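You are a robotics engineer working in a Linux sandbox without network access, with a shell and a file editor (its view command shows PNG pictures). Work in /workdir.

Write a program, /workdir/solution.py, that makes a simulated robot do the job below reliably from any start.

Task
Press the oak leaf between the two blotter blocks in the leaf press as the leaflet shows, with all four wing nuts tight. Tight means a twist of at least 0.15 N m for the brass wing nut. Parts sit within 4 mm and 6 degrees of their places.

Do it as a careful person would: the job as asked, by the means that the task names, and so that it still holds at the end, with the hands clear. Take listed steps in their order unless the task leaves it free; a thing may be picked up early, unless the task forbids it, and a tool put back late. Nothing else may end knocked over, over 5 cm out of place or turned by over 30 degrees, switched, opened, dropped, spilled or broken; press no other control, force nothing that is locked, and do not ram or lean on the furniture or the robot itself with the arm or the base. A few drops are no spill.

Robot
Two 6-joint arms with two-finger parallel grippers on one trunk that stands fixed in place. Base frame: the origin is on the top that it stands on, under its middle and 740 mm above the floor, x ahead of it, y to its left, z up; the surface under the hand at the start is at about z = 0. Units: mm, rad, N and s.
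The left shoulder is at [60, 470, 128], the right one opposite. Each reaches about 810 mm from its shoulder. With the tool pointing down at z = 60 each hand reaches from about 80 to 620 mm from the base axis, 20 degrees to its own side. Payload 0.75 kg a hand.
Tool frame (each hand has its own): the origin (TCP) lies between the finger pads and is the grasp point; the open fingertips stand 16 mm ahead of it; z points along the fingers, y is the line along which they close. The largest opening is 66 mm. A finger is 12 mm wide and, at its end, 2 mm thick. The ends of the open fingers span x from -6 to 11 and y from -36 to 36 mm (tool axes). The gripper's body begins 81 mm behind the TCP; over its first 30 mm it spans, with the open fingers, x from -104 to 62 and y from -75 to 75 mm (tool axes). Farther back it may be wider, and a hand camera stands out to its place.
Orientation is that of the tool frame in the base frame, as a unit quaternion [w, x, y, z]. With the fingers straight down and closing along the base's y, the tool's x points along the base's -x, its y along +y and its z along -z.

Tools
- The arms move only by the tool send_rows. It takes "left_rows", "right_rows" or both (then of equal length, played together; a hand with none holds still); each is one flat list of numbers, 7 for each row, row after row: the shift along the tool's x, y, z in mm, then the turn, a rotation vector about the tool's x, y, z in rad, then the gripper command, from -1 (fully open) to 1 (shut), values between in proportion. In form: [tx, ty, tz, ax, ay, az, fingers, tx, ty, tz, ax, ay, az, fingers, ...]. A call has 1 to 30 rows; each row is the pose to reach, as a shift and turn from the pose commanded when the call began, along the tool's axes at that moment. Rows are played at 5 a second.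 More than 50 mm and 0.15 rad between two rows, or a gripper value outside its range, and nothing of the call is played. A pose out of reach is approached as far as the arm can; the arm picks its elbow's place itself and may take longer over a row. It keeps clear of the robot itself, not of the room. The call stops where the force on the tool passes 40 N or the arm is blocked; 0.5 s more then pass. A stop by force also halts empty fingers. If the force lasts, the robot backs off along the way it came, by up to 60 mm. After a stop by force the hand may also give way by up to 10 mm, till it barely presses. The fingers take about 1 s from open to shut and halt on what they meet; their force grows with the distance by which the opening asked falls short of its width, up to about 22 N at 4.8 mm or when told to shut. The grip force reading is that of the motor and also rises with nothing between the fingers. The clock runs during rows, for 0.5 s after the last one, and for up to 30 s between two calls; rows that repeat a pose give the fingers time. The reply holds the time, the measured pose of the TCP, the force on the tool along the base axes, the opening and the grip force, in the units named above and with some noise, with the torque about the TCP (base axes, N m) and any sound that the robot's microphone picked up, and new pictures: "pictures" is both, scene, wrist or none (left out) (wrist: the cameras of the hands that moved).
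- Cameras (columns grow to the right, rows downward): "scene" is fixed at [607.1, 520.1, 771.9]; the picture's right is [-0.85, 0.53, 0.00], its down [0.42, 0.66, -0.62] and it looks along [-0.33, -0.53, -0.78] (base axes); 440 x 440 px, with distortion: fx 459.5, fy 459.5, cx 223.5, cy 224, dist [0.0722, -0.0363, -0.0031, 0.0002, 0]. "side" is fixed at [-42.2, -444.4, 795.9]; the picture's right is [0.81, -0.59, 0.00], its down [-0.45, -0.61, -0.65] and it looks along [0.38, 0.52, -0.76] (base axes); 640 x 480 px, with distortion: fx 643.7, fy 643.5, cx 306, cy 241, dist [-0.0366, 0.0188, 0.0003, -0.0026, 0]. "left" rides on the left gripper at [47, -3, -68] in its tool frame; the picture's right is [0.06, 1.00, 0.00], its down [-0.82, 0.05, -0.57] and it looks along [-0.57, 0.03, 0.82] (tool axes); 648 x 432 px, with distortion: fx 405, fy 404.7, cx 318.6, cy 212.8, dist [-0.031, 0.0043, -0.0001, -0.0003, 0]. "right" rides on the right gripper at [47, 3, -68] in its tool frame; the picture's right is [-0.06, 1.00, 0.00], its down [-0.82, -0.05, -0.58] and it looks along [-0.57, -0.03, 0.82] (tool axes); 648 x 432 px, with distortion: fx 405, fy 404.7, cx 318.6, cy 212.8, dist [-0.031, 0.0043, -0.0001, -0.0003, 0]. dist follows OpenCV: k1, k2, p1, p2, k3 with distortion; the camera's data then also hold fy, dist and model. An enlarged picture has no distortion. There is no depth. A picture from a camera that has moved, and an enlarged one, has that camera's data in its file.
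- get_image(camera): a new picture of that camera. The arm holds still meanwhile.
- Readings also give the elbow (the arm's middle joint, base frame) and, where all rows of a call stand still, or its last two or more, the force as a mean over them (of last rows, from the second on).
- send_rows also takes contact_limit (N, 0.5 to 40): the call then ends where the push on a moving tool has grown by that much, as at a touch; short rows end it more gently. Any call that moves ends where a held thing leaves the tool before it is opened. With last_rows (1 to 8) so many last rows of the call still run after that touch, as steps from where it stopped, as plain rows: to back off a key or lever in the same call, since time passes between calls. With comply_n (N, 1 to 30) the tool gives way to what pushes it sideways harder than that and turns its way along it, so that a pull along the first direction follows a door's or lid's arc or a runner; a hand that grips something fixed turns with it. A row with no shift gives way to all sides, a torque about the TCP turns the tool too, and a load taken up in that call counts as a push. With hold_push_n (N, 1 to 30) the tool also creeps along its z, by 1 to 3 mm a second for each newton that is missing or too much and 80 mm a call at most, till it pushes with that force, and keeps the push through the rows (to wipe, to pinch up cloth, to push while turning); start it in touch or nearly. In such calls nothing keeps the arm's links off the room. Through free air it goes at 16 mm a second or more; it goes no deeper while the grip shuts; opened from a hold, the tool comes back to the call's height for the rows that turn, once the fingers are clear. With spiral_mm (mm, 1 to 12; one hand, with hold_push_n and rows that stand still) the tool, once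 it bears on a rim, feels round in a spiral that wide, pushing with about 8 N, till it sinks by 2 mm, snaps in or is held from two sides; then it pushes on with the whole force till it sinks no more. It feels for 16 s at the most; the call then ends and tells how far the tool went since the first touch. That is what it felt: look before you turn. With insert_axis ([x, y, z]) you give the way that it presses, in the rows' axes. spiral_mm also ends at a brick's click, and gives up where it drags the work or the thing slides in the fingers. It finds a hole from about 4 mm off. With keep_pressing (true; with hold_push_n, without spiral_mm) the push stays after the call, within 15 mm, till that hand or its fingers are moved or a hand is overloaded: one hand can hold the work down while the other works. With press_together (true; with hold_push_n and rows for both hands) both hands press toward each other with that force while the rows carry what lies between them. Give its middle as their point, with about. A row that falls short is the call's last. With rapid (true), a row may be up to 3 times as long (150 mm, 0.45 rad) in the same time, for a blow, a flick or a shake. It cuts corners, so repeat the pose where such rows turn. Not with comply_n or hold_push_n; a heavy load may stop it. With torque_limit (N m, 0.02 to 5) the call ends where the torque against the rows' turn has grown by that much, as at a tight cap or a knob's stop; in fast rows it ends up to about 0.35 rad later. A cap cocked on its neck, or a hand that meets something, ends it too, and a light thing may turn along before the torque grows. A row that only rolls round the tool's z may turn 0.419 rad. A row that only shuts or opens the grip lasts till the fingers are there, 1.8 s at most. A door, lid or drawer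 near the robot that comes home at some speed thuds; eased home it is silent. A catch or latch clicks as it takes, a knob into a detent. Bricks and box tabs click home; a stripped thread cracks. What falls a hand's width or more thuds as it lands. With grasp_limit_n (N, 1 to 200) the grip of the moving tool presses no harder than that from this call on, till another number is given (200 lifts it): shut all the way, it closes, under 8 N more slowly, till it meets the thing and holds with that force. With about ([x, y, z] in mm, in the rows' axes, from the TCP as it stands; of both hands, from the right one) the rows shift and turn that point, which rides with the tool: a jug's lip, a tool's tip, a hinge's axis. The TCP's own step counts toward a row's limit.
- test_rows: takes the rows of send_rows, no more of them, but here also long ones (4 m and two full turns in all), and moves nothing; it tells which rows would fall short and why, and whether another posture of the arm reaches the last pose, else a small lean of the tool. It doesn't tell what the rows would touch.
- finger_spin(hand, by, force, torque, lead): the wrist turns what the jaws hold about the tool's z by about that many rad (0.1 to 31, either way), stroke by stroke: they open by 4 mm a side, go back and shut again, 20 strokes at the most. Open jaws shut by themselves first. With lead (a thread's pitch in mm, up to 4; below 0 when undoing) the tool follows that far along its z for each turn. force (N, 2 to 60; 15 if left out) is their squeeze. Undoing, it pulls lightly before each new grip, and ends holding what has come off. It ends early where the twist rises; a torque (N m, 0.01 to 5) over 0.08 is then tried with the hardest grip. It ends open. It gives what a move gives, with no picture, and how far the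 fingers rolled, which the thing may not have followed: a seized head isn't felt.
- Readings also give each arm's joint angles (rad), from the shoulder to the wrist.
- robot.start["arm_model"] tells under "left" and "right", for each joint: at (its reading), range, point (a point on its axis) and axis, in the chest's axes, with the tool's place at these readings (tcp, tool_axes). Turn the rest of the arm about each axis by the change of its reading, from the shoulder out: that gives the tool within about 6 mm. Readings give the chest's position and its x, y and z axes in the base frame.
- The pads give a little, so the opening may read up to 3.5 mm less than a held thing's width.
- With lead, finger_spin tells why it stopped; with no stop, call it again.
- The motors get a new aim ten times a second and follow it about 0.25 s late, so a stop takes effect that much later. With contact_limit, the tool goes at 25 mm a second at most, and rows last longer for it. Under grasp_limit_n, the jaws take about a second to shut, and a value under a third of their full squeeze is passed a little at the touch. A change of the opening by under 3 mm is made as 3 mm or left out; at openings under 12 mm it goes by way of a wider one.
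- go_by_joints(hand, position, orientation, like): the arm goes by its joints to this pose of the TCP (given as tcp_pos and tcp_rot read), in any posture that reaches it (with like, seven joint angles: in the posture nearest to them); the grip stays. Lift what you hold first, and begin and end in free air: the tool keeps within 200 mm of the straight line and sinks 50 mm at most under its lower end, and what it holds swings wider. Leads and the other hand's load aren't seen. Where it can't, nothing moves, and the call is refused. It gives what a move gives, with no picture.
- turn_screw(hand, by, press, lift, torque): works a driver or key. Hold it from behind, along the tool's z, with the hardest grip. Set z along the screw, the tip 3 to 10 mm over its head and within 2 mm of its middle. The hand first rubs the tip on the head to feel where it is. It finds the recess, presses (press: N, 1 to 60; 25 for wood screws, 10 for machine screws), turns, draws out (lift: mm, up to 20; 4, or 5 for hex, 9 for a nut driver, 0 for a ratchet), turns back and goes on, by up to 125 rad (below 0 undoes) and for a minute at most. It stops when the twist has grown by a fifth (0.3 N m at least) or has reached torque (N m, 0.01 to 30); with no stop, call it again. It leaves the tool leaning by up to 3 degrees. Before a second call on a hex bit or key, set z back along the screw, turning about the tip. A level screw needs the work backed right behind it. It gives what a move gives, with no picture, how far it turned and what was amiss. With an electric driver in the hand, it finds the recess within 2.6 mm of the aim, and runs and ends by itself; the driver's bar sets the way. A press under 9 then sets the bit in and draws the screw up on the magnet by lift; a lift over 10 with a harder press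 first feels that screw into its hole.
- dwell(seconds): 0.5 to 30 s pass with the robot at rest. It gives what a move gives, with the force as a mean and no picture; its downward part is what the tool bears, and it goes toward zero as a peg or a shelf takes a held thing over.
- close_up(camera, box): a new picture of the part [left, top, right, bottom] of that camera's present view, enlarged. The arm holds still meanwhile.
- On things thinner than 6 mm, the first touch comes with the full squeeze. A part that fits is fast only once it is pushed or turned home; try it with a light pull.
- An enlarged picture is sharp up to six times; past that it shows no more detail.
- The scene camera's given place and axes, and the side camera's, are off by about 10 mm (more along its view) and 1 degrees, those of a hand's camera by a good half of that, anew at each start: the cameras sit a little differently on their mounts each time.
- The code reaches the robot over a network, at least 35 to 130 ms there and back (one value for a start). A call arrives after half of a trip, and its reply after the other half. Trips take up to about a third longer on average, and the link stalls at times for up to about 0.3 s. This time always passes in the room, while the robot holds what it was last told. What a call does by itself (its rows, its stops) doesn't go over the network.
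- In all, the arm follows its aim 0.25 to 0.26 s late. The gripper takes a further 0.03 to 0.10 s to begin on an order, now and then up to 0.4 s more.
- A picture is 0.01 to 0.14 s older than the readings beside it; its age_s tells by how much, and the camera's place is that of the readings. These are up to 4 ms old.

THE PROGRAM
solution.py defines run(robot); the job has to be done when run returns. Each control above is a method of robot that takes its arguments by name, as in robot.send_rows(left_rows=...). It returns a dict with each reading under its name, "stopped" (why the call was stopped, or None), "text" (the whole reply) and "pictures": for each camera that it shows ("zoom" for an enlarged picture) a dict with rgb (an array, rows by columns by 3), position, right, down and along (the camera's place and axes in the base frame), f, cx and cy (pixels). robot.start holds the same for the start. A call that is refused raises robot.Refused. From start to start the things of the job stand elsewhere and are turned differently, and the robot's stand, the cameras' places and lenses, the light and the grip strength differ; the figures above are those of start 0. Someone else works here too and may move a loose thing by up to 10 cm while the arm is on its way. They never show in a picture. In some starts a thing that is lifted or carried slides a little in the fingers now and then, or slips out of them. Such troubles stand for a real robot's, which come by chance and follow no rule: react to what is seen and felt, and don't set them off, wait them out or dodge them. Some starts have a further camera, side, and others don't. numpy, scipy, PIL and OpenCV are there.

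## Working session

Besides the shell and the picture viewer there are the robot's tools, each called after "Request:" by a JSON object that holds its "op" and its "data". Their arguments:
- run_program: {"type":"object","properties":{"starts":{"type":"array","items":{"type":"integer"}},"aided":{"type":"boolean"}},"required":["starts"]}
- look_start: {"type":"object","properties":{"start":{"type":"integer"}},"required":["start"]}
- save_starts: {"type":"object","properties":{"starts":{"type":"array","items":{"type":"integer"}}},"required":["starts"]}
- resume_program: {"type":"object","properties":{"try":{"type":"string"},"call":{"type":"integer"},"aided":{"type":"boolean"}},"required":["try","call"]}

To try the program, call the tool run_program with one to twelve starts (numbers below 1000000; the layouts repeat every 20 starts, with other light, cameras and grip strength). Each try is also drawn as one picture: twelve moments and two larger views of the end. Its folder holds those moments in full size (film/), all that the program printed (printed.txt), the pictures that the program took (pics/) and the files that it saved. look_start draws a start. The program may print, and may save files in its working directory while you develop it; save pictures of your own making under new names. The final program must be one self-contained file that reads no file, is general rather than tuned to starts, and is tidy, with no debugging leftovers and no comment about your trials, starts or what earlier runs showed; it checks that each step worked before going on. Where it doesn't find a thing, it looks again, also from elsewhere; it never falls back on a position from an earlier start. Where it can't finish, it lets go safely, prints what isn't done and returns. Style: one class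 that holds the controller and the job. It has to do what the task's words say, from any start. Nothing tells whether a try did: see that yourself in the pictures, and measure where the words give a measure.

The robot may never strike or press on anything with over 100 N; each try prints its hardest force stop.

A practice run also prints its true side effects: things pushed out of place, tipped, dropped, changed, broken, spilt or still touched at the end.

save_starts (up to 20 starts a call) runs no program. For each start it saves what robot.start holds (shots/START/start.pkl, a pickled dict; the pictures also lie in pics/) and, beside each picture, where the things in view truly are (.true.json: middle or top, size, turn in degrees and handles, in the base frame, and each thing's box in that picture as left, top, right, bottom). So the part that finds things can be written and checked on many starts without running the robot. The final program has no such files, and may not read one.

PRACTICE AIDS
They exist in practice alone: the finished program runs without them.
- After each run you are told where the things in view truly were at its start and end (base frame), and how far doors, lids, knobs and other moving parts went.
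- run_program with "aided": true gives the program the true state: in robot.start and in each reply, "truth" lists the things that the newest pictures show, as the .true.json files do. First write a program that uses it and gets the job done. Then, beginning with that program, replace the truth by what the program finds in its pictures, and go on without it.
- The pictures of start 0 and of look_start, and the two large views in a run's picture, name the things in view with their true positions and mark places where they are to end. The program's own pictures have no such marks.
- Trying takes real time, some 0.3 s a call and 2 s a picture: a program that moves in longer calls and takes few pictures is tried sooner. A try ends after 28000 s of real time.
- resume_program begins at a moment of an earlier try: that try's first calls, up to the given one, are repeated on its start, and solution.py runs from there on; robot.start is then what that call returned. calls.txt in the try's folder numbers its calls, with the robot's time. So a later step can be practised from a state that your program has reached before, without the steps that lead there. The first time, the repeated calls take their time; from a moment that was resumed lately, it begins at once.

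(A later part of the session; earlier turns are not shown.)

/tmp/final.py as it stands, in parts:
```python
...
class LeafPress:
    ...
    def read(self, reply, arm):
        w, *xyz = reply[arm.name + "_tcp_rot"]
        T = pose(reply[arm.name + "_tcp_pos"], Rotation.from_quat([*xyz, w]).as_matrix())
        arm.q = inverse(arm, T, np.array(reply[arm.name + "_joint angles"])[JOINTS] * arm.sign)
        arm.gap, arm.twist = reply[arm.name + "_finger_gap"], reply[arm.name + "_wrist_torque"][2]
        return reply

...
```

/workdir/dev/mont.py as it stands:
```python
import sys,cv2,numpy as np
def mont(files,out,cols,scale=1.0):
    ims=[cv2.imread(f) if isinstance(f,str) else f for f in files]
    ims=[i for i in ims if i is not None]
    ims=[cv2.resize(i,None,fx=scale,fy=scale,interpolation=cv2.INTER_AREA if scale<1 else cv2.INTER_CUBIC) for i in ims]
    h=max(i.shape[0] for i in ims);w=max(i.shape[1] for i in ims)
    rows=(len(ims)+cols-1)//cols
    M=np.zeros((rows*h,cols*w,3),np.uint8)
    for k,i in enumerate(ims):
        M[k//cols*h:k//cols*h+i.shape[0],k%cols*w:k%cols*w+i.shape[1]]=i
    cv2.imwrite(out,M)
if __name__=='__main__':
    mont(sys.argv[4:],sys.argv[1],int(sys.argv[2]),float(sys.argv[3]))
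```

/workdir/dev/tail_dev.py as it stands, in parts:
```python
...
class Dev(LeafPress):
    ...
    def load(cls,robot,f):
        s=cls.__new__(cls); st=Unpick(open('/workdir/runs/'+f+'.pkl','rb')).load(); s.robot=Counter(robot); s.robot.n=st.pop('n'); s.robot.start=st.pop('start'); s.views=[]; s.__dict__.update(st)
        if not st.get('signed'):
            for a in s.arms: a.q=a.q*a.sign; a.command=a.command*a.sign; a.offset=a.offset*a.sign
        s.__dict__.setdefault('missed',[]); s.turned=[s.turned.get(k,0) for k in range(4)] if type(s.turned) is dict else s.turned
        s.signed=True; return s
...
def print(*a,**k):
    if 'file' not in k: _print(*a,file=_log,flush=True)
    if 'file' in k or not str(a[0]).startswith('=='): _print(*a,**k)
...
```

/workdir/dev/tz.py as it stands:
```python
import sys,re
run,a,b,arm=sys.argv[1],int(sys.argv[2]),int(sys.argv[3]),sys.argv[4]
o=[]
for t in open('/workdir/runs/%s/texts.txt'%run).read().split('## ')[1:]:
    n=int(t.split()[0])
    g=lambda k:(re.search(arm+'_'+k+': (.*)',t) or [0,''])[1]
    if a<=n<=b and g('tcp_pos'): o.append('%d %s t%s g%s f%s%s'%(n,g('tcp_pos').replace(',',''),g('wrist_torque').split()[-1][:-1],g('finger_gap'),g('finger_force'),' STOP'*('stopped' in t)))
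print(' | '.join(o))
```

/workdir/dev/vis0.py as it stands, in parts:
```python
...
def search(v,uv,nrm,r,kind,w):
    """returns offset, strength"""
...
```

Request:
{"op": "run_program", "data": {"starts": [112,113,114,115,117,118,119,140,126,131,124,128]}}

```text
start 112: the program ran to its end; ended at 693 s after 320 calls; force stops 0; side effects: none; picture: runs/066_start112/film.png
truly, at the start (base frame, mm): leaf press base middle [323.0, -81.0, 40.0], turned 179.0 degrees; blotter block middle [259.0, 175.0, 26.0], turned -90.0 degrees; blotter block middle [439.0, 177.0, 26.0], turned -90.0 degrees; orange oak leaf middle [349.0, 181.0, 22.0], turned -90.0 degrees; press top plate middle [283.0, -299.0, 43.0], turned -90.0 degrees; brass wing nut middle [388.0, -258.0, 20.0], turned -90.0 degrees; brass wing nut middle [458.0, -258.0, 20.0], turned -90.0 degrees; brass wing nut middle [374.0, -317.0, 16.0], turned -37.0 degrees; brass wing nut middle [459.0, -338.0, 20.0], turned -90.0 degrees; press parts board middle [356.0, -59.0, 11.0], turned -90.0 degrees; leaf press leaflet middle [619.0, -40.0, 133.0], turned -92.0 degrees
truly, at the end (base frame, mm): leaf press base middle [324.0, -81.0, 40.0], turned 179.0 degrees; blotter block middle [329.0, -87.0, 34.0], turned 179.0 degrees; blotter block middle [439.0, 177.0, 26.0], turned -90.0 degrees; orange oak leaf middle [346.0, -101.0, 39.0], turned 176.0 degrees; press top plate middle [283.0, -299.0, 43.0], turned -90.0 degrees; brass wing nut middle [388.0, -259.0, 20.0], turned -90.0 degrees; brass wing nut middle [458.0, -258.0, 20.0], turned -90.0 degrees; brass wing nut middle [374.0, -317.0, 16.0], turned -37.0 degrees; brass wing nut middle [459.0, -338.0, 20.0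], turned -90.0 degrees; striped runner middle [391.0, 429.0, 15.0], its own corners [[391.0, 405.0, 1.0], [244.0, 478.0, 25.0], [261.0, 347.0, 1.0], [548.0, 397.0, 1.0]], 25% lying open; press parts board middle [356.0, -59.0, 11.0], turned -90.0 degrees
Trying again: the leaf does not sit in its place
Trying again: the fingers missed the leaf
Trying again: the fingers missed the leaf
Trying again: the fingers missed the leaf
Trying again: the fingers missed the leaf
Trying again: the fingers missed the leaf
Trying again: the fingers missed the leaf
Trying again: the fingers missed the leaf
Not done: the leaf is not in the press; the upper blotter is not in the press; the top plate is not in the press; 4 wing nuts are not tight

start 113: the program ran to its end; ended at 1789 s after 1387 calls; force stops 0; side effects: none; picture: runs/066_start113/film.png
truly, at the start (base frame, mm): leaf press base middle [327.0, 60.0, 40.0], turned 93.0 degrees; blotter block middle [267.0, 263.0, 26.0], turned -91.0 degrees; blotter block middle [447.0, 261.0, 26.0], turned -91.0 degrees; orange oak leaf middle [357.0, 267.0, 22.0], turned -91.0 degrees; press top plate middle [281.0, -212.0, 43.0], turned -91.0 degrees; brass wing nut middle [387.0, -173.0, 20.0], turned -91.0 degrees; brass wing nut middle [457.0, -174.0, 20.0], turned -91.0 degrees; brass wing nut middle [392.0, -263.0, 16.0], turned 106.0 degrees; brass wing nut middle [456.0, -254.0, 20.0], turned -91.0 degrees; press parts board middle [359.0, 27.0, 11.0], turned -91.0 degrees; leaf press leaflet middle [619.0, -64.0, 133.0], turned -90.0 degrees
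truly, at the end (base frame, mm): leaf press base middle [326.0, 60.0, 40.0], turned 90.0 degrees; blotter block middle [327.0, 61.0, 33.0], turned -90.0 degrees; blotter block middle [328.0, 61.0, 44.0], turned -90.0 degrees; orange oak leaf middle [327.0, 65.0, 39.0], turned -91.0 degrees; press top plate middle [327.0, 59.0, 72.0], turned -90.0 degrees; brass wing nut middle [288.0, -29.0, 73.0], turned 95.0 degrees; brass wing nut middle [366.0, -29.0, 73.0], turned 50.0 degrees; brass wing nut middle [365.0, 149.0, 73.0], turned 134.0 degrees; brass wing nut middle [287.0, 149.0, 73.0], turned 133.0 degrees; striped runner middle [391.0, 529.0, 15.0], its own corners [[391.0, 505.0, 1.0], [244.0, 578.0, 25.0], [261.0, 447.0, 1.0], [548.0, 497.0, 1.0]], 25% lying open; press parts board middle [359.0, 27.0, 11.0], turned -91.0 degrees; leaf press leaflet middle [619.0, -64.0, 133.0], turned -90.0 degrees
Trying again: the fingers slipped off a wing nut
The leaf is pressed.

start 114: the program ran to its end; ended at 1798 s after 1299 calls; force stops 0; side effects: none; picture: runs/066_start114/film.png
truly, at the start (base frame, mm): leaf press base middle [295.0, 74.0, 40.0], turned 14.0 degrees; blotter block middle [263.0, 282.0, 26.0], turned -90.0 degrees; blotter block middle [443.0, 282.0, 26.0], turned -90.0 degrees; orange oak leaf middle [353.0, 287.0, 22.0], turned -90.0 degrees; press top plate middle [284.0, -193.0, 43.0], turned -90.0 degrees; brass wing nut middle [388.0, -153.0, 20.0], turned -90.0 degrees; brass wing nut middle [458.0, -153.0, 20.0], turned -90.0 degrees; brass wing nut middle [381.0, -222.0, 16.0], turned -79.0 degrees; brass wing nut middle [444.0, -220.0, 16.0], turned -172.0 degrees; press parts board middle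 [358.0, 47.0, 11.0], turned -90.0 degrees; leaf press leaflet middle [623.0, 29.0, 133.0], turned -91.0 degrees; striped runner middle [391.0, 529.0, 15.0], its own corners [[391.0, 505.0, 1.0], [244.0, 578.0, 25.0], [261.0, 447.0, 1.0], [548.0, 497.0, 1.0]], 25% lying open
truly, at the end (base frame, mm): leaf press base middle [297.0, 76.0, 40.0], turned 13.0 degrees; blotter block middle [297.0, 76.0, 33.0], turned 13.0 degrees; blotter block middle [295.0, 75.0, 44.0], turned 13.0 degrees; orange oak leaf middle [292.0, 73.0, 39.0], turned 14.0 degrees; press top plate middle [296.0, 77.0, 72.0], turned -167.0 degrees; brass wing nut middle [202.0, 93.0, 73.0], turned -59.0 degrees; brass wing nut middle [219.0, 17.0, 73.0], turned 107.0 degrees; brass wing nut middle [375.0, 134.0, 73.0], turned 135.0 degrees; brass wing nut middle [393.0, 58.0, 73.0], turned -15.0 degrees; striped runner middle [391.0, 529.0, 15.0], its own corners [[391.0, 505.0, 1.0], [244.0, 578.0, 25.0], [261.0, 447.0, 1.0], [548.0, 497.0, 1.0]], 25% lying open; press parts board middle [358.0, 47.0, 11.0], turned -90.0 degrees
The leaf is pressed.

start 115: the program ran to its end; ended at 1824 s after 1312 calls; force stops 0; side effects: none; picture: runs/066_start115/film.png
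truly, at the start (base frame, mm): leaf press base middle [347.0, 24.0, 40.0], turned -11.0 degrees; blotter block middle [261.0, 298.0, 26.0], turned -90.0 degrees; blotter block middle [441.0, 296.0, 26.0], turned -90.0 degrees; orange oak leaf middle [352.0, 302.0, 22.0], turned -90.0 degrees; press top plate middle [278.0, -177.0, 43.0], turned -90.0 degrees; brass wing nut middle [366.0, -133.0, 16.0], turned -11.0 degrees; brass wing nut middle [454.0, -139.0, 20.0], turned -90.0 degrees; brass wing nut middle [383.0, -218.0, 20.0], turned -90.0 degrees; brass wing nut middle [453.0, -219.0, 20.0], turned -90.0 degrees; press parts board middle [355.0, 62.0, 11.0], turned -90.0 degrees; leaf press leaflet middle [620.0, 100.0, 133.0], turned -89.0 degrees
truly, at the end (base frame, mm): leaf press base middle [323.0, 26.0, 40.0], turned -11.0 degrees; blotter block middle [323.0, 26.0, 33.0], turned -12.0 degrees; blotter block middle [322.0, 26.0, 44.0], turned -11.0 degrees; orange oak leaf middle [318.0, 26.0, 39.0], turned -12.0 degrees; press top plate middle [324.0, 27.0, 72.0], turned -11.0 degrees; brass wing nut middle [418.0, 46.0, 73.0], turned 152.0 degrees; brass wing nut middle [403.0, -30.0, 73.0], turned 86.0 degrees; brass wing nut middle [244.0, 82.0, 73.0], turned 125.0 degrees; brass wing nut middle [228.0, 5.0, 73.0], turned 96.0 degrees; striped runner middle [391.0, 529.0, 15.0], its own corners [[391.0, 505.0, 1.0], [244.0, 578.0, 25.0], [261.0, 447.0, 1.0], [548.0, 497.0, 1.0]], 25% lying open; press parts board middle [355.0, 62.0, 11.0], turned -90.0 degrees; leaf press leaflet middle [620.0, 100.0, 133.0], turned -89.0 degrees
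Trying again: the fingers slipped off a wing nut
Trying again: the fingers slipped off a wing nut
Trying again: the fingers slipped off a wing nut
The leaf is pressed.

start 117: the program ran to its end; ended at 1698 s after 1345 calls; force stops 0; side effects: none; picture: runs/066_start117/film.png
truly, at the start (base frame, mm): leaf press base middle [320.0, 14.0, 40.0], turned -176.0 degrees; blotter block middle [257.0, 270.0, 26.0], turned -90.0 degrees; blotter block middle [437.0, 270.0, 26.0], turned -90.0 degrees; orange oak leaf middle [347.0, 275.0, 22.0], turned -90.0 degrees; press top plate middle [279.0, -205.0, 43.0], turned -90.0 degrees; brass wing nut middle [384.0, -165.0, 20.0], turned -90.0 degrees; brass wing nut middle [454.0, -165.0, 20.0], turned -90.0 degrees; brass wing nut middle [385.0, -245.0, 20.0], turned -90.0 degrees; brass wing nut middle [455.0, -245.0, 20.0], turned -90.0 degrees; press parts board middle [353.0, 35.0, 11.0], turned -90.0 degrees; leaf press leaflet middle [612.0, 10.0, 133.0], turned -89.0 degrees
truly, at the end (base frame, mm): leaf press base middle [312.0, 4.0, 40.0], turned -176.0 degrees; blotter block middle [312.0, 4.0, 33.0], turned 4.0 degrees; blotter block middle [309.0, 5.0, 44.0], turned 4.0 degrees; orange oak leaf middle [306.0, 4.0, 39.0], turned 4.0 degrees; press top plate middle [311.0, 5.0, 72.0], turned -176.0 degrees; brass wing nut middle [226.0, -41.0, 73.0], turned 119.0 degrees; brass wing nut middle [220.0, 37.0, 73.0], turned 72.0 degrees; brass wing nut middle [398.0, 49.0, 73.0], turned -69.0 degrees; brass wing nut middle [403.0, -28.0, 73.0], turned 101.0 degrees; striped runner middle [391.0, 529.0, 15.0], its own corners [[391.0, 505.0, 1.0], [244.0, 578.0, 25.0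], [261.0, 447.0, 1.0], [548.0, 497.0, 1.0]], 25% lying open; press parts board middle [353.0, 35.0, 11.0], turned -90.0 degrees
The leaf is pressed.

start 118: the program ran to its end; ended at 2100 s after 1574 calls; force stops 0; side effects: none; picture: runs/066_start118/film.png
truly, at the start (base frame, mm): leaf press base middle [251.0, 48.0, 40.0], turned 66.0 degrees; blotter block middle [210.0, 255.0, 26.0], turned -89.0 degrees; blotter block middle [390.0, 258.0, 26.0], turned -89.0 degrees; orange oak leaf middle [300.0, 261.0, 22.0], turned -89.0 degrees; press top plate middle [239.0, -220.0, 43.0], turned -89.0 degrees; brass wing nut middle [343.0, -178.0, 20.0], turned -89.0 degrees; brass wing nut middle [413.0, -177.0, 20.0], turned -89.0 degrees; brass wing nut middle [345.0, -258.0, 20.0], turned -89.0 degrees; brass wing nut middle [415.0, -256.0, 20.0], turned -89.0 degrees; press parts board middle [310.0, 21.0, 11.0], turned -89.0 degrees; leaf press leaflet middle [575.0, -15.0, 133.0], turned -90.0 degrees
truly, at the end (base frame, mm): leaf press base middle [252.0, 50.0, 40.0], turned 66.0 degrees; blotter block middle [253.0, 49.0, 44.0], turned -114.0 degrees; blotter block middle [254.0, 50.0, 33.0], turned -115.0 degrees; orange oak leaf middle [255.0, 54.0, 39.0], turned -115.0 degrees; press top plate middle [252.0, 49.0, 72.0], turned -114.0 degrees; brass wing nut middle [324.0, 116.0, 73.0], turned 136.0 degrees; brass wing nut middle [253.0, 148.0, 73.0], turned 144.0 degrees; brass wing nut middle [251.0, -47.0, 73.0], turned 65.0 degrees; brass wing nut middle [180.0, -15.0, 73.0], turned 115.0 degrees; striped runner middle [341.0, 480.0, 15.0], its own corners [[341.0, 455.0, 1.0], [194.0, 528.0, 25.0],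 [211.0, 397.0, 1.0], [498.0, 448.0, 1.0]], 25% lying open; press parts board middle [310.0, 22.0, 11.0], turned -89.0 degrees
Trying again: the leaf does not sit in its place
Trying again: the right arm was stopped: stopped in row 2 (right hand): the held thing left the tool; the commanded pose is now the measured one
Trying again: the fingers slipped off a wing nut
Trying again: the fingers slipped off a wing nut
The leaf is pressed.

start 119: the program ran to its end; ended at 1766 s after 1334 calls; force stops 0; side effects: none; picture: runs/066_start119/film.png
truly, at the start (base frame, mm): leaf press base middle [251.0, 67.0, 40.0], turned 104.0 degrees; blotter block middle [212.0, 284.0, 26.0], turned -91.0 degrees; blotter block middle [392.0, 280.0, 26.0], turned -91.0 degrees; orange oak leaf middle [302.0, 287.0, 22.0], turned -91.0 degrees; press top plate middle [221.0, -191.0, 43.0], turned -91.0 degrees; brass wing nut middle [327.0, -154.0, 20.0], turned -91.0 degrees; brass wing nut middle [397.0, -155.0, 20.0], turned -91.0 degrees; brass wing nut middle [312.0, -249.0, 16.0], turned -128.0 degrees; brass wing nut middle [392.0, -263.0, 16.0], turned -113.0 degrees; press parts board middle [302.0, 47.0, 11.0], turned -91.0 degrees; leaf press leaflet middle [575.0, 35.0, 133.0], turned -90.0 degrees
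truly, at the end (base frame, mm): leaf press base middle [252.0, 68.0, 40.0], turned 102.0 degrees; blotter block middle [253.0, 69.0, 44.0], turned -78.0 degrees; blotter block middle [253.0, 68.0, 33.0], turned -78.0 degrees; orange oak leaf middle [251.0, 72.0, 39.0], turned -77.0 degrees; press top plate middle [253.0, 68.0, 72.0], turned -78.0 degrees; brass wing nut middle [309.0, -10.0, 73.0], turned 66.0 degrees; brass wing nut middle [233.0, -27.0, 73.0], turned 118.0 degrees; brass wing nut middle [272.0, 164.0, 73.0], turned -49.0 degrees; brass wing nut middle [195.0, 147.0, 73.0], turned -25.0 degrees; striped runner middle [341.0, 530.0, 15.0], its own corners [[341.0, 505.0, 1.0], [194.0, 578.0, 25.0], [211.0, 447.0, 1.0], [498.0, 498.0, 1.0]], 25% lying open; press parts board middle [302.0, 47.0, 11.0], turned -91.0 degrees; leaf press leaflet middle [575.0, 35.0, 133.0], turned -90.0 degrees
Trying again: the fingers missed the wing nut
Trying again: the fingers slipped off a wing nut
The leaf is pressed.

start 140: the program ran to its end; ended at 1854 s after 1474 calls; force stops 0; side effects: none; picture: runs/066_start140/film.png
truly, at the start (base frame, mm): leaf press base middle [333.0, 8.0, 40.0], turned 13.0 degrees; blotter block middle [268.0, 281.0, 26.0], turned -91.0 degrees; blotter block middle [448.0, 279.0, 26.0], turned -91.0 degrees; orange oak leaf middle [358.0, 285.0, 22.0], turned -91.0 degrees; press top plate middle [283.0, -194.0, 43.0], turned -91.0 degrees; brass wing nut middle [388.0, -155.0, 20.0], turned -91.0 degrees; brass wing nut middle [458.0, -156.0, 20.0], turned -91.0 degrees; brass wing nut middle [387.0, -235.0, 20.0], turned -91.0 degrees; brass wing nut middle [457.0, -236.0, 20.0], turned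 -91.0 degrees; press parts board middle [360.0, 45.0, 11.0], turned -91.0 degrees; leaf press leaflet middle [618.0, 46.0, 133.0], turned -90.0 degrees
truly, at the end (base frame, mm): leaf press base middle [311.0, -20.0, 40.0], turned -1.0 degrees; blotter block middle [311.0, -18.0, 33.0], turned -3.0 degrees; blotter block middle [307.0, -20.0, 44.0], turned -2.0 degrees; orange oak leaf middle [312.0, -18.0, 39.0], turned 178.0 degrees; press top plate middle [310.0, -21.0, 72.0], turned 179.0 degrees; brass wing nut middle [399.0, -61.0, 73.0], turned 49.0 degrees; brass wing nut middle [222.0, 21.0, 73.0], turned 103.0 degrees; brass wing nut middle [400.0, 17.0, 73.0], turned 161.0 degrees; brass wing nut middle [221.0, -57.0, 73.0], turned 57.0 degrees; striped runner middle [391.0, 530.0, 15.0], its own corners [[391.0, 505.0, 1.0], [244.0, 578.0, 25.0], [261.0, 447.0, 1.0], [548.0, 498.0, 1.0]], 25% lying open; press parts board middle [360.0, 45.0, 11.0], turned -91.0 degrees
Trying again: a wing nut is not where it was
The leaf is pressed.

start 126: the program ran to its end; ended at 1832 s after 1386 calls; force stops 0; side effects: none; picture: runs/066_start126/film.png
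truly, at the start (base frame, mm): leaf press base middle [245.0, -1.0, 40.0], turned 31.0 degrees; blotter block middle [210.0, 220.0, 26.0], turned -90.0 degrees; blotter block middle [390.0, 220.0, 26.0], turned -90.0 degrees; orange oak leaf middle [300.0, 225.0, 22.0], turned -90.0 degrees; press top plate middle [230.0, -255.0, 43.0], turned -90.0 degrees; brass wing nut middle [345.0, -225.0, 15.0], turned 95.0 degrees; brass wing nut middle [416.0, -207.0, 16.0], turned -70.0 degrees; brass wing nut middle [335.0, -295.0, 20.0], turned -90.0 degrees; brass wing nut middle [414.0, -280.0, 16.0], turned -104.0 degrees; press parts board middle [305.0, -15.0, 11.0], turned -90.0 degrees; leaf press leaflet middle [564.0, -5.0, 133.0], turned -91.0 degrees
truly, at the end (base frame, mm): leaf press base middle [245.0, -1.0, 40.0], turned 29.0 degrees; blotter block middle [245.0, -2.0, 44.0], turned -151.0 degrees; blotter block middle [245.0, -1.0, 33.0], turned -151.0 degrees; orange oak leaf middle [248.0, 1.0, 39.0], turned -151.0 degrees; press top plate middle [245.0, -2.0, 72.0], turned -151.0 degrees; brass wing nut middle [148.0, -10.0, 73.0], turned -70.0 degrees; brass wing nut middle [342.0, 9.0, 73.0], turned 118.0 degrees; brass wing nut middle [187.0, -78.0, 73.0], turned 67.0 degrees; brass wing nut middle [304.0, 77.0, 73.0], turned -22.0 degrees; striped runner middle [341.0, 479.0, 15.0], its own corners [[341.0, 455.0, 1.0], [194.0, 528.0, 25.0], [211.0, 397.0, 1.0], [498.0, 447.0, 1.0]], 25% lying open; press parts board middle [305.0, -15.0, 11.0], turned -90.0 degrees
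The leaf is pressed.

start 131: the program ran to its end; ended at 2225 s after 1659 calls; force stops 0; side effects: none; picture: runs/066_start131/film.png
truly, at the start (base frame, mm): leaf press base middle [277.0, -8.0, 40.0], turned -179.0 degrees; blotter block middle [222.0, 228.0, 26.0], turned -93.0 degrees; blotter block middle [402.0, 220.0, 26.0], turned -93.0 degrees; orange oak leaf middle [312.0, 229.0, 22.0], turned -93.0 degrees; press top plate middle [221.0, -247.0, 43.0], turned -93.0 degrees; brass wing nut middle [328.0, -212.0, 20.0], turned -93.0 degrees; brass wing nut middle [398.0, -215.0, 20.0], turned -93.0 degrees; brass wing nut middle [340.0, -297.0, 16.0], turned 118.0 degrees; brass wing nut middle [394.0, -295.0, 20.0], turned -93.0 degrees; press parts board middle [306.0, -11.0, 11.0], turned -93.0 degrees; leaf press leaflet middle [575.0, -15.0, 133.0], turned -90.0 degrees
truly, at the end (base frame, mm): leaf press base middle [275.0, -9.0, 40.0], turned -179.0 degrees; blotter block middle [274.0, -10.0, 44.0], turned -1.0 degrees; blotter block middle [276.0, -9.0, 33.0], turned 0.0 degrees; orange oak leaf middle [270.0, -10.0, 39.0], turned 0.0 degrees; press top plate middle [275.0, -8.0, 72.0], turned -180.0 degrees; brass wing nut middle [365.0, -47.0, 73.0], turned 99.0 degrees; brass wing nut middle [186.0, 29.0, 73.0], turned -7.0 degrees; brass wing nut middle [364.0, 31.0, 73.0], turned -94.0 degrees; brass wing nut middle [187.0, -49.0, 73.0], turned 126.0 degrees; striped runner middle [341.0, 479.0, 15.0], its own corners [[341.0, 455.0, 1.0], [194.0, 528.0, 25.0], [211.0, 397.0, 1.0], [498.0, 447.0, 1.0]], 25% lying open; press parts board middle [306.0, -11.0, 11.0], turned -93.0 degrees
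Trying again: the right arm was stopped: stopped in row 6 (right hand): the held thing left the tool; the commanded pose is now the measured one
Trying again: the right arm was stopped: stopped in row 12 (right hand): the held thing left the tool; the commanded pose is now the measured one
Trying again: a wing nut has slipped
The leaf is pressed.

start 124: the program ran to its end; ended at 1945 s after 1447 calls; force stops 0; side effects: none; picture: runs/066_start124/film.png
truly, at the start (base frame, mm): leaf press base middle [297.0, 29.0, 40.0], turned 25.0 degrees; blotter block middle [210.0, 220.0, 26.0], turned -90.0 degrees; blotter block middle [390.0, 220.0, 26.0], turned -90.0 degrees; orange oak leaf middle [300.0, 225.0, 22.0], turned -90.0 degrees; press top plate middle [230.0, -255.0, 43.0], turned -90.0 degrees; brass wing nut middle [335.0, -215.0, 20.0], turned -90.0 degrees; brass wing nut middle [405.0, -215.0, 20.0], turned -90.0 degrees; brass wing nut middle [335.0, -295.0, 20.0], turned -90.0 degrees; brass wing nut middle [405.0, -295.0, 20.0], turned -90.0 degrees; press parts board middle [305.0, -15.0, 11.0], turned -90.0 degrees; leaf press leaflet middle [561.0, 4.0, 133.0], turned -89.0 degrees
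truly, at the end (base frame, mm): leaf press base middle [297.0, 30.0, 40.0], turned 23.0 degrees; blotter block middle [296.0, 31.0, 33.0], turned 24.0 degrees; blotter block middle [296.0, 31.0, 44.0], turned 23.0 degrees; orange oak leaf middle [293.0, 28.0, 39.0], turned 23.0 degrees; press top plate middle [297.0, 32.0, 72.0], turned -157.0 degrees; brass wing nut middle [231.0, -41.0, 73.0], turned 92.0 degrees; brass wing nut middle [363.0, 102.0, 73.0], turned 134.0 degrees; brass wing nut middle [394.0, 30.0, 73.0], turned 157.0 degrees; brass wing nut middle [200.0, 31.0, 73.0], turned 77.0 degrees; striped runner middle [341.0, 479.0, 15.0], its own corners [[341.0, 455.0, 1.0], [194.0, 528.0, 25.0], [211.0, 397.0, 1.0], [498.0, 447.0, 1.0]], 25% lying open; press parts board middle [305.0, -15.0, 11.0], turned -90.0 degrees
Trying again: the fingers slipped off a wing nut
Trying again: the fingers slipped off a wing nut
Trying again: the fingers slipped off a wing nut
The leaf is pressed.

start 128: the program ran to its end; ended at 1586 s after 1213 calls; force stops 0; side effects: none; picture: runs/066_start128/film.png
truly, at the start (base frame, mm): leaf press base middle [291.0, 26.0, 40.0], turned 1.0 degrees; blotter block middle [217.0, 320.0, 26.0], turned -92.0 degrees; blotter block middle [396.0, 313.0, 26.0], turned -92.0 degrees; orange oak leaf middle [307.0, 322.0, 22.0], turned -92.0 degrees; press top plate middle [218.0, -155.0, 43.0], turned -92.0 degrees; brass wing nut middle [325.0, -119.0, 20.0], turned -92.0 degrees; brass wing nut middle [394.0, -122.0, 20.0], turned -92.0 degrees; brass wing nut middle [321.0, -199.0, 20.0], turned -92.0 degrees; brass wing nut middle [400.0, -203.0, 16.0], turned -92.0 degrees; press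 parts board middle [302.0, 82.0, 11.0], turned -92.0 degrees; leaf press leaflet middle [575.0, 85.0, 133.0], turned -90.0 degrees
truly, at the end (base frame, mm): leaf press base middle [291.0, 28.0, 40.0], turned 0.0 degrees; blotter block middle [291.0, 30.0, 44.0], turned -1.0 degrees; blotter block middle [292.0, 29.0, 33.0], turned -1.0 degrees; orange oak leaf middle [287.0, 29.0, 39.0], turned -1.0 degrees; press top plate middle [291.0, 30.0, 72.0], turned 180.0 degrees; brass wing nut middle [380.0, -11.0, 73.0], turned 91.0 degrees; brass wing nut middle [202.0, -10.0, 73.0], turned 110.0 degrees; brass wing nut middle [202.0, 68.0, 73.0], turned 95.0 degrees; brass wing nut middle [380.0, 67.0, 73.0], turned 141.0 degrees; striped runner middle [341.0, 580.0, 15.0], its own corners [[341.0, 555.0, 1.0], [194.0, 628.0, 25.0], [211.0, 497.0, 1.0], [498.0, 548.0, 1.0]], 25% lying open; press parts board middle [302.0, 82.0, 11.0], turned -92.0 degrees; leaf press leaflet middle [575.0, 85.0, 133.0], turned -90.0 degrees
The leaf is pressed.
```

```bash
cd /workdir; grep -h "  slipped" runs/066_*/log.txt | sed 's/stopped in row.*measured one/STOP/' | cut -c1-130; sed -n '/== add_part \[.leaf/,$p' runs/066_start112/log.txt | tr -s ' ' | cut -c1-130 | head -64
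```

```text
  slipped STOP [0.09, 0.02, 0.09, 0.08, 0.14, 0.18, 0.16, 0.07, 0.12, 0.26, 0.16, 0.01] 20.9
  slipped STOP [0, 0.04, 0.02, 0.05, 0.02, -0.01, 0.14, 0.17, 0.32, 0.3, 0.01] 20.5
  slipped None [0, -0.01, 0.02, 0.02, 0.03, 0.07, 0.07] 18.5
  slipped None [0.04, 0.0, 0.05, 0.08, 0.18, 0.23, 0.05, 0.01, 0.04, 0.27, 0.07, 0.02] 20.5
  slipped None [0, 0.03, 0.06, 0.07, -0.01, 0.04, 0.08, 0.2, 0.08] 15.3
  slipped STOP [0, 0.02, 0.0, 0.03, 0.02, 0.08, 0.2, 0.0] 20.8
  slipped STOP [0, -0.02, 0.02, -0.02, 0.01, 0.01, 0.15, 0.04] 20.9
  slipped STOP [0, 0.01, 0.0, 0.01, 0.05, 0.04, 0.02, 0.06, -0.05] 20.8
  slipped None [0, 0.03, 0.02, 0.01, 0.05, 0.03, 0.05] 18.7
  slipped None [0, 0.01, 0.01, 0.01, 0.02, 0.02, 0.22] 16.4
== add_part ['leaf'] call 89 t 192 real 254 cpu 38
 level ['0.92 148 0.004']
leaf [343.24 178.89 22.54 -88.77 0. ]
 refit 0.75 81 [-1.77 0.53 1.45 0.2 -0.66 -0.04]
 at [ 0.88 -0.33 -0.83]
 gap 51.5 52
 held leaf 0.65 [-0.26 -0.13 0.58 -0.27 -0.75 -0.2 ] 51.5
 aside 1.0 28 [ 3.49 0.68 -0.09]
 held leaf 0.71 [-0.25 0.15 -0.28 -0.84 -0.54 -0.05] 51.5
 press 1.0 26 [ 0. 0.05 -0.18 0.01]
 put [-0.11 0.18 -0.01 0.06 -0.32 -0.05]
 press 0.98 115 [ 0.52 -0.09 0.41 -0.06]
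 check 0.96 [ 1.51 -2.91 -0.6 0.25]
Trying again: the leaf does not sit in its place
 find press 0.98 238 [320.73 -78.01 31.01 -0.52 0. ]
== add_part ['leaf'] call 125 t 248 real 311 cpu 42
 slanted ['0.93 300']
leaf [318.64 -75.28 40.92 179.46 0. ]
 rescue ['13.6 0 -2', '14.1 0 0', '15.5 0 -4', '21.1 0 24', '21.6 0 22', '21.7 0 44']
 refit 0.93 131 [-1.03 -0.35 -1.01 -0.11 0.02 0.08]
 at [ 4.4 1.03 -6.66]
 gap 0.0 43
Trying again: the fingers missed the leaf
 find press 0.97 236 [320.78 -77.91 30.97 -0.48 0. ]
== add_part ['leaf'] call 152 t 318 real 380 cpu 56
 slanted ['0.96 308']
leaf [319.25 -73.83 40.32 179.37 0. ]
 rescue ['21.9 0 44', '22.2 0 22', '22.4 0 -4', '23.4 0 37', '23.8 0 14', '23.9 0 42']
 refit 0.84 65 [-1.28 -0.3 -0.44 -0.24 -0.12 0.07]
 at [ 3.36 0.31 -3.22]
 gap 0.0 47
Trying again: the fingers missed the leaf
 find press 0.98 236 [320.75 -77.82 31.12 -0.42 0. ]
== add_part ['leaf'] call 182 t 390 real 455 cpu 69
 slanted ['0.72 232']
leaf [332.1 -92.17 40.69 175.38 0. ]
 rescue ['24.4 0 -2', '24.9 0 -2', '30.1 0 46', '31.6 0 44', '33.5 0 37']
 refit 0.73 102 [-1.16 -0.44 -0.46 0.07 -0.15 0.12]
 at [ 5.39 -0.56 -4.52]
 gap 0.0 43
Trying again: the fingers missed the leaf
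 find press 0.97 235 [320.97 -78.16 30.86 -0.48 0. ]
== add_part ['leaf'] call 210 t 461 real 519 cpu 81
 slanted ['0.78 250']
leaf [332.14 -91.31 41.38 175.34 0. ]
 rescue ['22.2 0 25', '22.8 0 24', '24.5 0 17', '26.8 0 0', '28.1 0 46', '28.6 0 46']
 refit 0.64 69 [-1.31 -0.42 -1.14 0.09 -0.12 0.16]
 at [ 5.85 -0.12 -5.15]
 gap 0.0 52
Trying again: the fingers missed the leaf
 find press 0.96 232 [320.88 -77.95 30.94 -0.49 0. ]
== add_part ['leaf'] call 237 t 520 real 568 cpu 93
 slanted ['0.74 237']
leaf [334.07 -92.18 41.79 175.15 0. ]
 rescue ['26.5 0 0', '27.8 0 25', '28.2 0 24', '28.3 0 46', '28.6 0 24', '28.9 0 48']
 refit 0.7 99 [-1.45 -0.1 -1.54 0.03 -0.19 0.18]
 at [ 8.13 1.93 -7.72]
 gap 0.7 43
Trying again: the fingers missed the leaf
 find press 0.98 237 [321.02 -78.3 31.1 -0.49 0. ]
== add_part ['leaf'] call 268 t 581 real 617 cpu 103
 slanted ['0.67 216']
leaf [334.78 -92.56 42.06 175.1 0. ]
 rescue ['27.7 0 25', '28.2 0 24', '28.3 0 25', '28.8 0 48', '29.6 0 39', '30.0 0 44']
```

```bash
cd /workdir && R=runs/066_start112; ls $R/v1[0-9][0-9].jpg | tr '\n' ' '; python3 - <<'E'
import re
for t in open('/workdir/runs/066_start112/texts.txt').read().split('## ')[1:]:
    n=int(t.split()[0])
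    if 128<=n<=143:
        g=lambda k:(re.search('left_'+k+': (.*)',t) or [0,''])[1]
        print(t.splitlines()[0][:60],g('tcp_pos'),g('joint angles'),g('force'),g('finger_gap'),[l[:80] for l in t.splitlines()[1:] if not l.startswith(('left','right','time'))])
E
```

```text
runs/066_start112/v104.jpg runs/066_start112/v106.jpg runs/066_start112/v115.jpg runs/066_start112/v125.jpg runs/066_start112/v128.jpg runs/066_start112/v131.jpg runs/066_start112/v133.jpg runs/066_start112/v152.jpg runs/066_start112/v156.jpg runs/066_start112/v159.jpg runs/066_start112/v161.jpg runs/066_start112/v182.jpg runs/066_start112/v186.jpg runs/066_start112/v189.jpg runs/066_start112/v191.jpg 128 get_image {'camera': 'left'} []      ['taken']
129 send_rows {} [30]  [264.4, -5.0, 222.4] [1.15, 0.494, 0.0, 0.888, 0.038, 1.62, 0.604] [9.5, -21.1, 5.9] 65.9 []
130 send_rows {} [8]  [250.0, 11.9, 216.6] [1.171, 0.485, 0.0, 0.916, 0.017, 1.702, 0.122] [9.4, -20.3, 5.5] 65.9 []
131 get_image {'camera': 'left'} []      ['taken']
132 send_rows {} [28]  [296.5, -86.4, 83.0] [1.323, 0.853, 0.0, 0.798, -0.497, 1.333, -1.763] [-3.4, 13.0, 0.1] 65.9 []
133 get_image {'camera': 'left'} []      ['taken']
134 send_rows {} [2]  [296.2, -87.5, 83.3] [1.325, 0.853, 0.0, 0.796, -0.499, 1.33, -1.765] [1.1, -4.1, 3.2] 54.0 []
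135 send_rows {} [3]  [312.2, -86.1, 56.4] [1.295, 0.89, 0.0, 0.815, -0.503, 1.271, -1.754] [-0.8, 0.3, 3.3] 54.0 []
136 send_rows {} [3]  [314.4, -87.9, 50.6] [1.295, 0.897, 0.0, 0.826, -0.511, 1.246, -1.752] [-0.5, -9.5, 12.2] 54.4 []
137 send_rows {} [1]  [317.6, -85.6, 52.1] [1.295, 0.897, 0.0, 0.826, -0.534, 1.257, -1.747] [0.5, -0.1, -1.2] 54.0 []
138 send_rows {} [2]  [317.8, -85.5, 52.3] [1.295, 0.897, 0.0, 0.826, -0.536, 1.257, -1.747] [1.4, -0.5, -1.5] 54.0 []
139 send_rows {} [1]  [318.6, -85.3, 53.1] [1.295, 0.897, 0.0, 0.826, -0.543, 1.257, -1.737] [2.0, -8.7, 0.6] 54.0 []
140 send_rows {} [2]  [318.8, -85.2, 53.3] [1.295, 0.897, 0.0, 0.826, -0.543, 1.257, -1.737] [2.1, -7.6, -0.7] 54.0 []
141 send_rows {} [3]  [319.1, -86.0, 53.5] [1.295, 0.897, 0.0, 0.826, -0.545, 1.251, -1.735] [1.7, -8.2, 3.1] 54.0 []
142 send_rows {'grasp_limit_n': 10} [2]  [320.3, -85.2, 52.7] [1.293, 0.897, 0.0, 0.829, -0.546, 1.25, -1.738] [0.7, -6.3, 2.1] 0.0 []
143 go_by_joints {'hand': 'left', 'position': [321.187126565 [320.3, -85.1, 52.6] [1.293, 0.897, 0.0, 0.829, -0.546, 1.25, -1.738] [2.3, -8.1, 0.1] 0.0 []
```

```bash
cd /workdir && R=runs/066_start112; python3 dev/mont.py /tmp/m.png 2 0.8 $R/v106.jpg $R/v115.jpg $R/v133.jpg $R/v161.jpg; python3 dev/tz.py 066_start112 106 114 left; cat dev/lib.py
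```

```text
107 [292.3 -86.9 49.0] t0.18 g51.5 f8.2 | 108 [292.2 -86.7 48.8] t-0.05 g51.5 f8.0 | 109 [292.2 -86.7 48.8] t-0.05 g51.5 f8.2 | 110 [291.8 -86.8 48.8] t0.02 g55.4 f0.0 | 111 [291.2 -85.7 48.6] t-0.23 g61.2 f0.1 | 112 [290.4 -86.4 59.6] t-0.22 g61.2 f0.1 | 113 [290.5 -87.3 101.6] t-0.15 g61.2 f0.1 | 114 [289.5 -86.9 102.4] t-0.13 g65.9 f0.1
import sys,pickle,json,glob,os; sys.path.insert(0,'/workdir/dev')
from mont import mont
exec(compile(''.join(open(f).read() for f in sorted(glob.glob('/workdir/p[0-9]_*.py'))),'/workdir/solution.py','exec'))
np.set_printoptions(precision=2,suppress=True,linewidth=180)
def quat(q): return Rotation.from_quat([q[1],q[2],q[3],q[0]]).as_matrix()
def draw(v,items,info=None,scale=1):
    im=cv2.resize(v.rgb[:,:,::-1].copy(),None,fx=scale,fy=scale,interpolation=cv2.INTER_CUBIC)
    for (T,model),col in zip(items,[(255,0,0),(0,0,255),(0,160,0),(255,0,255)]*9):
      for E,*_ in model(apply(inv(T),v.T[:3,3])):
        if len(E):
            for u in project(v,apply(T,E[:,:3])).clip(-999,9999): cv2.circle(im,tuple(np.round(((u+.5)*scale-.5)*16).astype(int)),12,col,-1,cv2.LINE_AA,4)
    if info: cv2.putText(im,info,(5,20),0,.6,(0,0,255),2)
    return im
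def load(f):
    d=np.load(f); rgb=d['rgb']
    log=np.log(cv2.GaussianBlur(rgb.astype(np.float32),(0,0),.7)+10)
    return SimpleNamespace(K=d['K'],T=d['T'],rgb=rgb,free=d['free'].copy(),tool=d['tool'],q=d['q'],tones=np.dstack([log.mean(2),log[...,0]-log[...,1],log[...,1]-log[...,2]]))
class Unpick(pickle.Unpickler):
    def persistent_load(s,n): return globals()[n]
def state(f): return Unpick(open('/workdir/runs/'+f+'.pkl','rb')).load()
def show(T): return np.r_[T[:3,3],np.degrees([yaw_of(T),tilt_of(T)])]

def LOG(*a): print(*a,flush=True)

def job(f):
    J=job0(f); J.__dict__.setdefault("missed",[]); J.turned=[J.turned.get(k,0) for k in range(4)] if type(J.turned) is dict else J.turned; return J
def job0(f):
    J=LeafPress.__new__(LeafPress); J.__dict__.update(state(f)); return J
```

View /tmp/m.png

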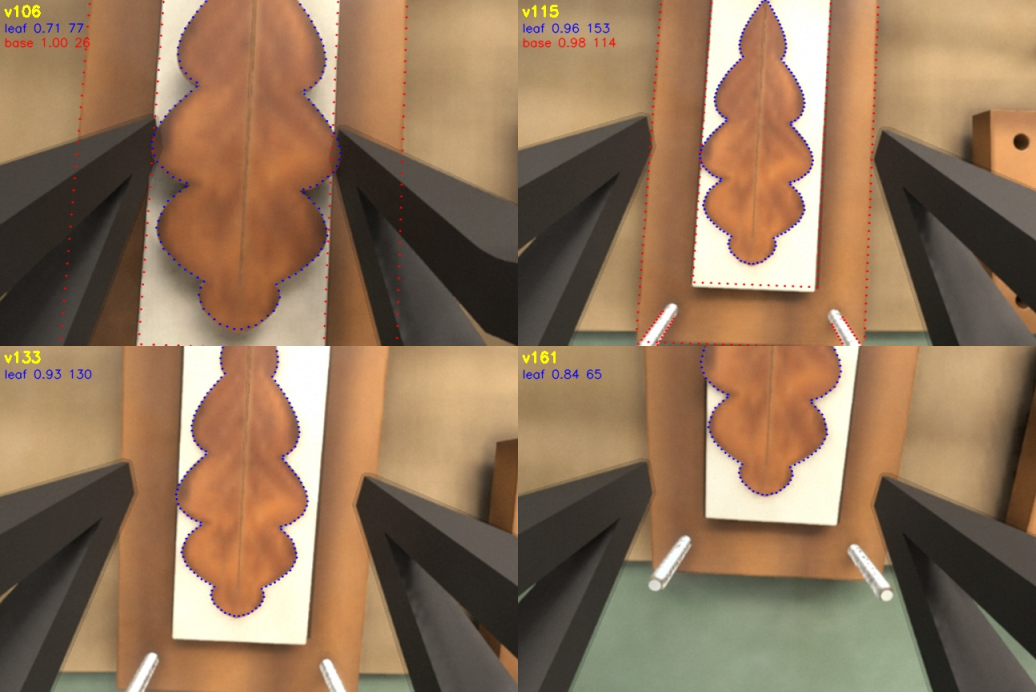

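```bash
cd /workdir; sed -n '/== add_part \[.upper/,$p' runs/066_start140/log.txt | grep -v "nut?\|held\|level\|  see\|  turn\|twists\| gap \| press \| stud \|hover\|centre" | tr -s ' ' | cut -c1-110 | sed 's/ real.*//' | head -90; python3 -c "
import json;t=json.load(open('/workdir/shots/0/pics/000_scene.true.json'));t=t if isinstance(t,list) else t['things'];print([x for x in t if 'blotter' in x['name']][0])"
```

```text
== add_part ['upper blotter'] call 124 t 232
upper blotter [442.57 278.02 30.56 89.43 0. ]
 refit 1.0 59 [ 0.43 -0.76 -0.17 -0.11 0.31 0.01]
 at [ 0.02 0.49 -0.06]
 aside 1.0 5 [-0.41 0. -0.3 ]
 put [ 0.04 -0.15 -0.91 -0.05 -0.31 0.07]
 check 1.0 [ 0.77 -0.08 0.03 -0.06]
== add_part ['top plate'] call 150 t 269
top plate [ 277.94 -195.73 34.33 89.36 0. ]
 refit 0.78 113 [-0.56 0.3 -0.26 0.02 -0.34 0. ]
 at [ 0.18 0.46 -0.43]
 sunk [ 0.18 -0.06 12.2 1.23 1.16 -0.13]
 in [-0.94 -0.68 9.39 -1.22 1.17 0.15]
 seat [ 0.2 0.32 1.6 -0.36 0.09 0.16]
 plate 0.75 [ 1.33 -0.24 1.3 0.89 -0.12 0.18]
== find_nuts [] call 186 t 326
== add_nut [] call 188 t 329
nut [ 382.81 -156.35 18.36 89.51 11.56]
 pick right True False [ 383.72 -156.58 33.21 0. 180. ] 35.8
 at [-0.11 -0.16 0.94]
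 sunk [-0.63 -0.11 1.7 -0.27 -0.51 0.14]
 sits [-0.79 -0.15 -1.86] 1
 sits [-1.47 0.1 -3.11] 1
== run_down [3] call 224 t 383
== add_nut [] call 359 t 556
nut [ 453.29 -157.16 18.89 89.12 0. ]
 pick right True False [ 453.58 -157.61 33.75 0. 180. ] 35.8
 at [-0.04 -0.5 2.63]
 sunk [ 2.12 0.13 -0.43 0.17 -0.17 -0.11]
 sits [1.3 1.12 0.68] 3
 not rolled 35.2 0
 sunk [ 0.99 -0.02 2.06 -0.15 -0.29 0.03]
 sits [-0.64 -0.85 -1.83] 1
 sits [-2.46 1.94 -2.68] 1
== run_down [1] call 405 t 620
== add_nut [] call 501 t 757
nut [ 452.44 -237.56 18.74 89.37 0. ]
 pick right True False [ 452.51 -237.64 33.88 0. 180. ] 35.8
 at [-0.37 -0.14 -0.27]
 sunk [ 0.84 -0.16 0.66 -0.16 -0.21 0.27]
 sits [-0.61 -0.23 -1.62] 1
 sits [-1.22 0.37 -2.83] 1
== run_down [2] call 537 t 808
== add_nut [] call 632 t 940
nut [ 381.92 -236.83 19.52 89.22 0. ]
 pick right False False [ 382.26 -236.64 33.84 0. 180. ] 35.8
 at [ 0.43 0.02 -0.11]
 stand [ 212.83 -24.25 74. -175.22 0. ] [212.62 -22.84 88.01 145.77 178.51] (array([ 1.25, 0.46, 1.39, -0.02, 
 put [ 0.14 0.6 0.02 0.45 -0.42 -0.11]
== add_nut [] call 655 t 973
nut [ 212.83 -24.25 74. -175.22 0. ]
 pick left True False [211.84 -24.69 87.75 0. 180. ] 35.8
 at [-0.41 -0.2 2.17]
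 sunk [ 1.8 -0.58 -0.37 0.23 0.19 0.05]
 sits [ 0.7 -1.25 0.4 ] 2
 not rolled 35.2 0
 sunk [-0.2 -0.43 2.37 -0.32 -0.55 -0.19]
 sits [-0.4 0.57 -1.94] 1
 sits [ 0.4 1.19 -2.43] 1
== run_down [0] call 708 t 1044
== tighten [] call 796 t 1172
 tighten 0 35.19 -> 36.66 False
== tighten [] call 841 t 1212
 tighten 2 35.19 -> 36.72 False
== tighten [] call 877 t 1252
 tighten 1 35.18 -> 36.65 False
== tighten [] call 919 t 1293
 tighten 3 35.19 -> 36.60 False
== tighten [] call 959 t 1332
 tighten 0 36.66 -> 38.06 False
== tighten [] call 1001 t 1374
 tighten 2 36.72 -> 38.11 False
== tighten [] call 1053 t 1428
 tighten 1 36.65 -> 38.01 False
== tighten [] call 1100 t 1472
 tighten 3 36.59 -> 38.01 False
== tighten [] call 1139 t 1510
 tighten 0 38.06 -> 38.22 True
== tighten [] call 1180 t 1552
 tighten 2 38.10 -> 38.53 True
== tighten [] call 1222 t 1594
 tighten 1 38.02 -> 38.20 True
== tighten [] call 1254 t 1624
 tighten 3 38.02 -> 38.71 True
== tighten [] call 1293 t 1659
 not seen 0.22 [ 5.96 10.17 -0.21 0.07 -0.62 -82.55]
Trying again: a wing nut is not where it was
== tighten [] call 1347 t 1720
 tighten 2 38.52 -> 38.98 True
== tighten [] call 1388 t 1761
{'name': 'blotter block', 'centre': [268.0, 281.0, 26.0], 'size': [148.0, 56.0, 9.0], 'yaw': -91.0, 'tilt': 0, 'foot_top_z': [21.0, 30.0], 'box': [272, 282, 350, 366]}
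```

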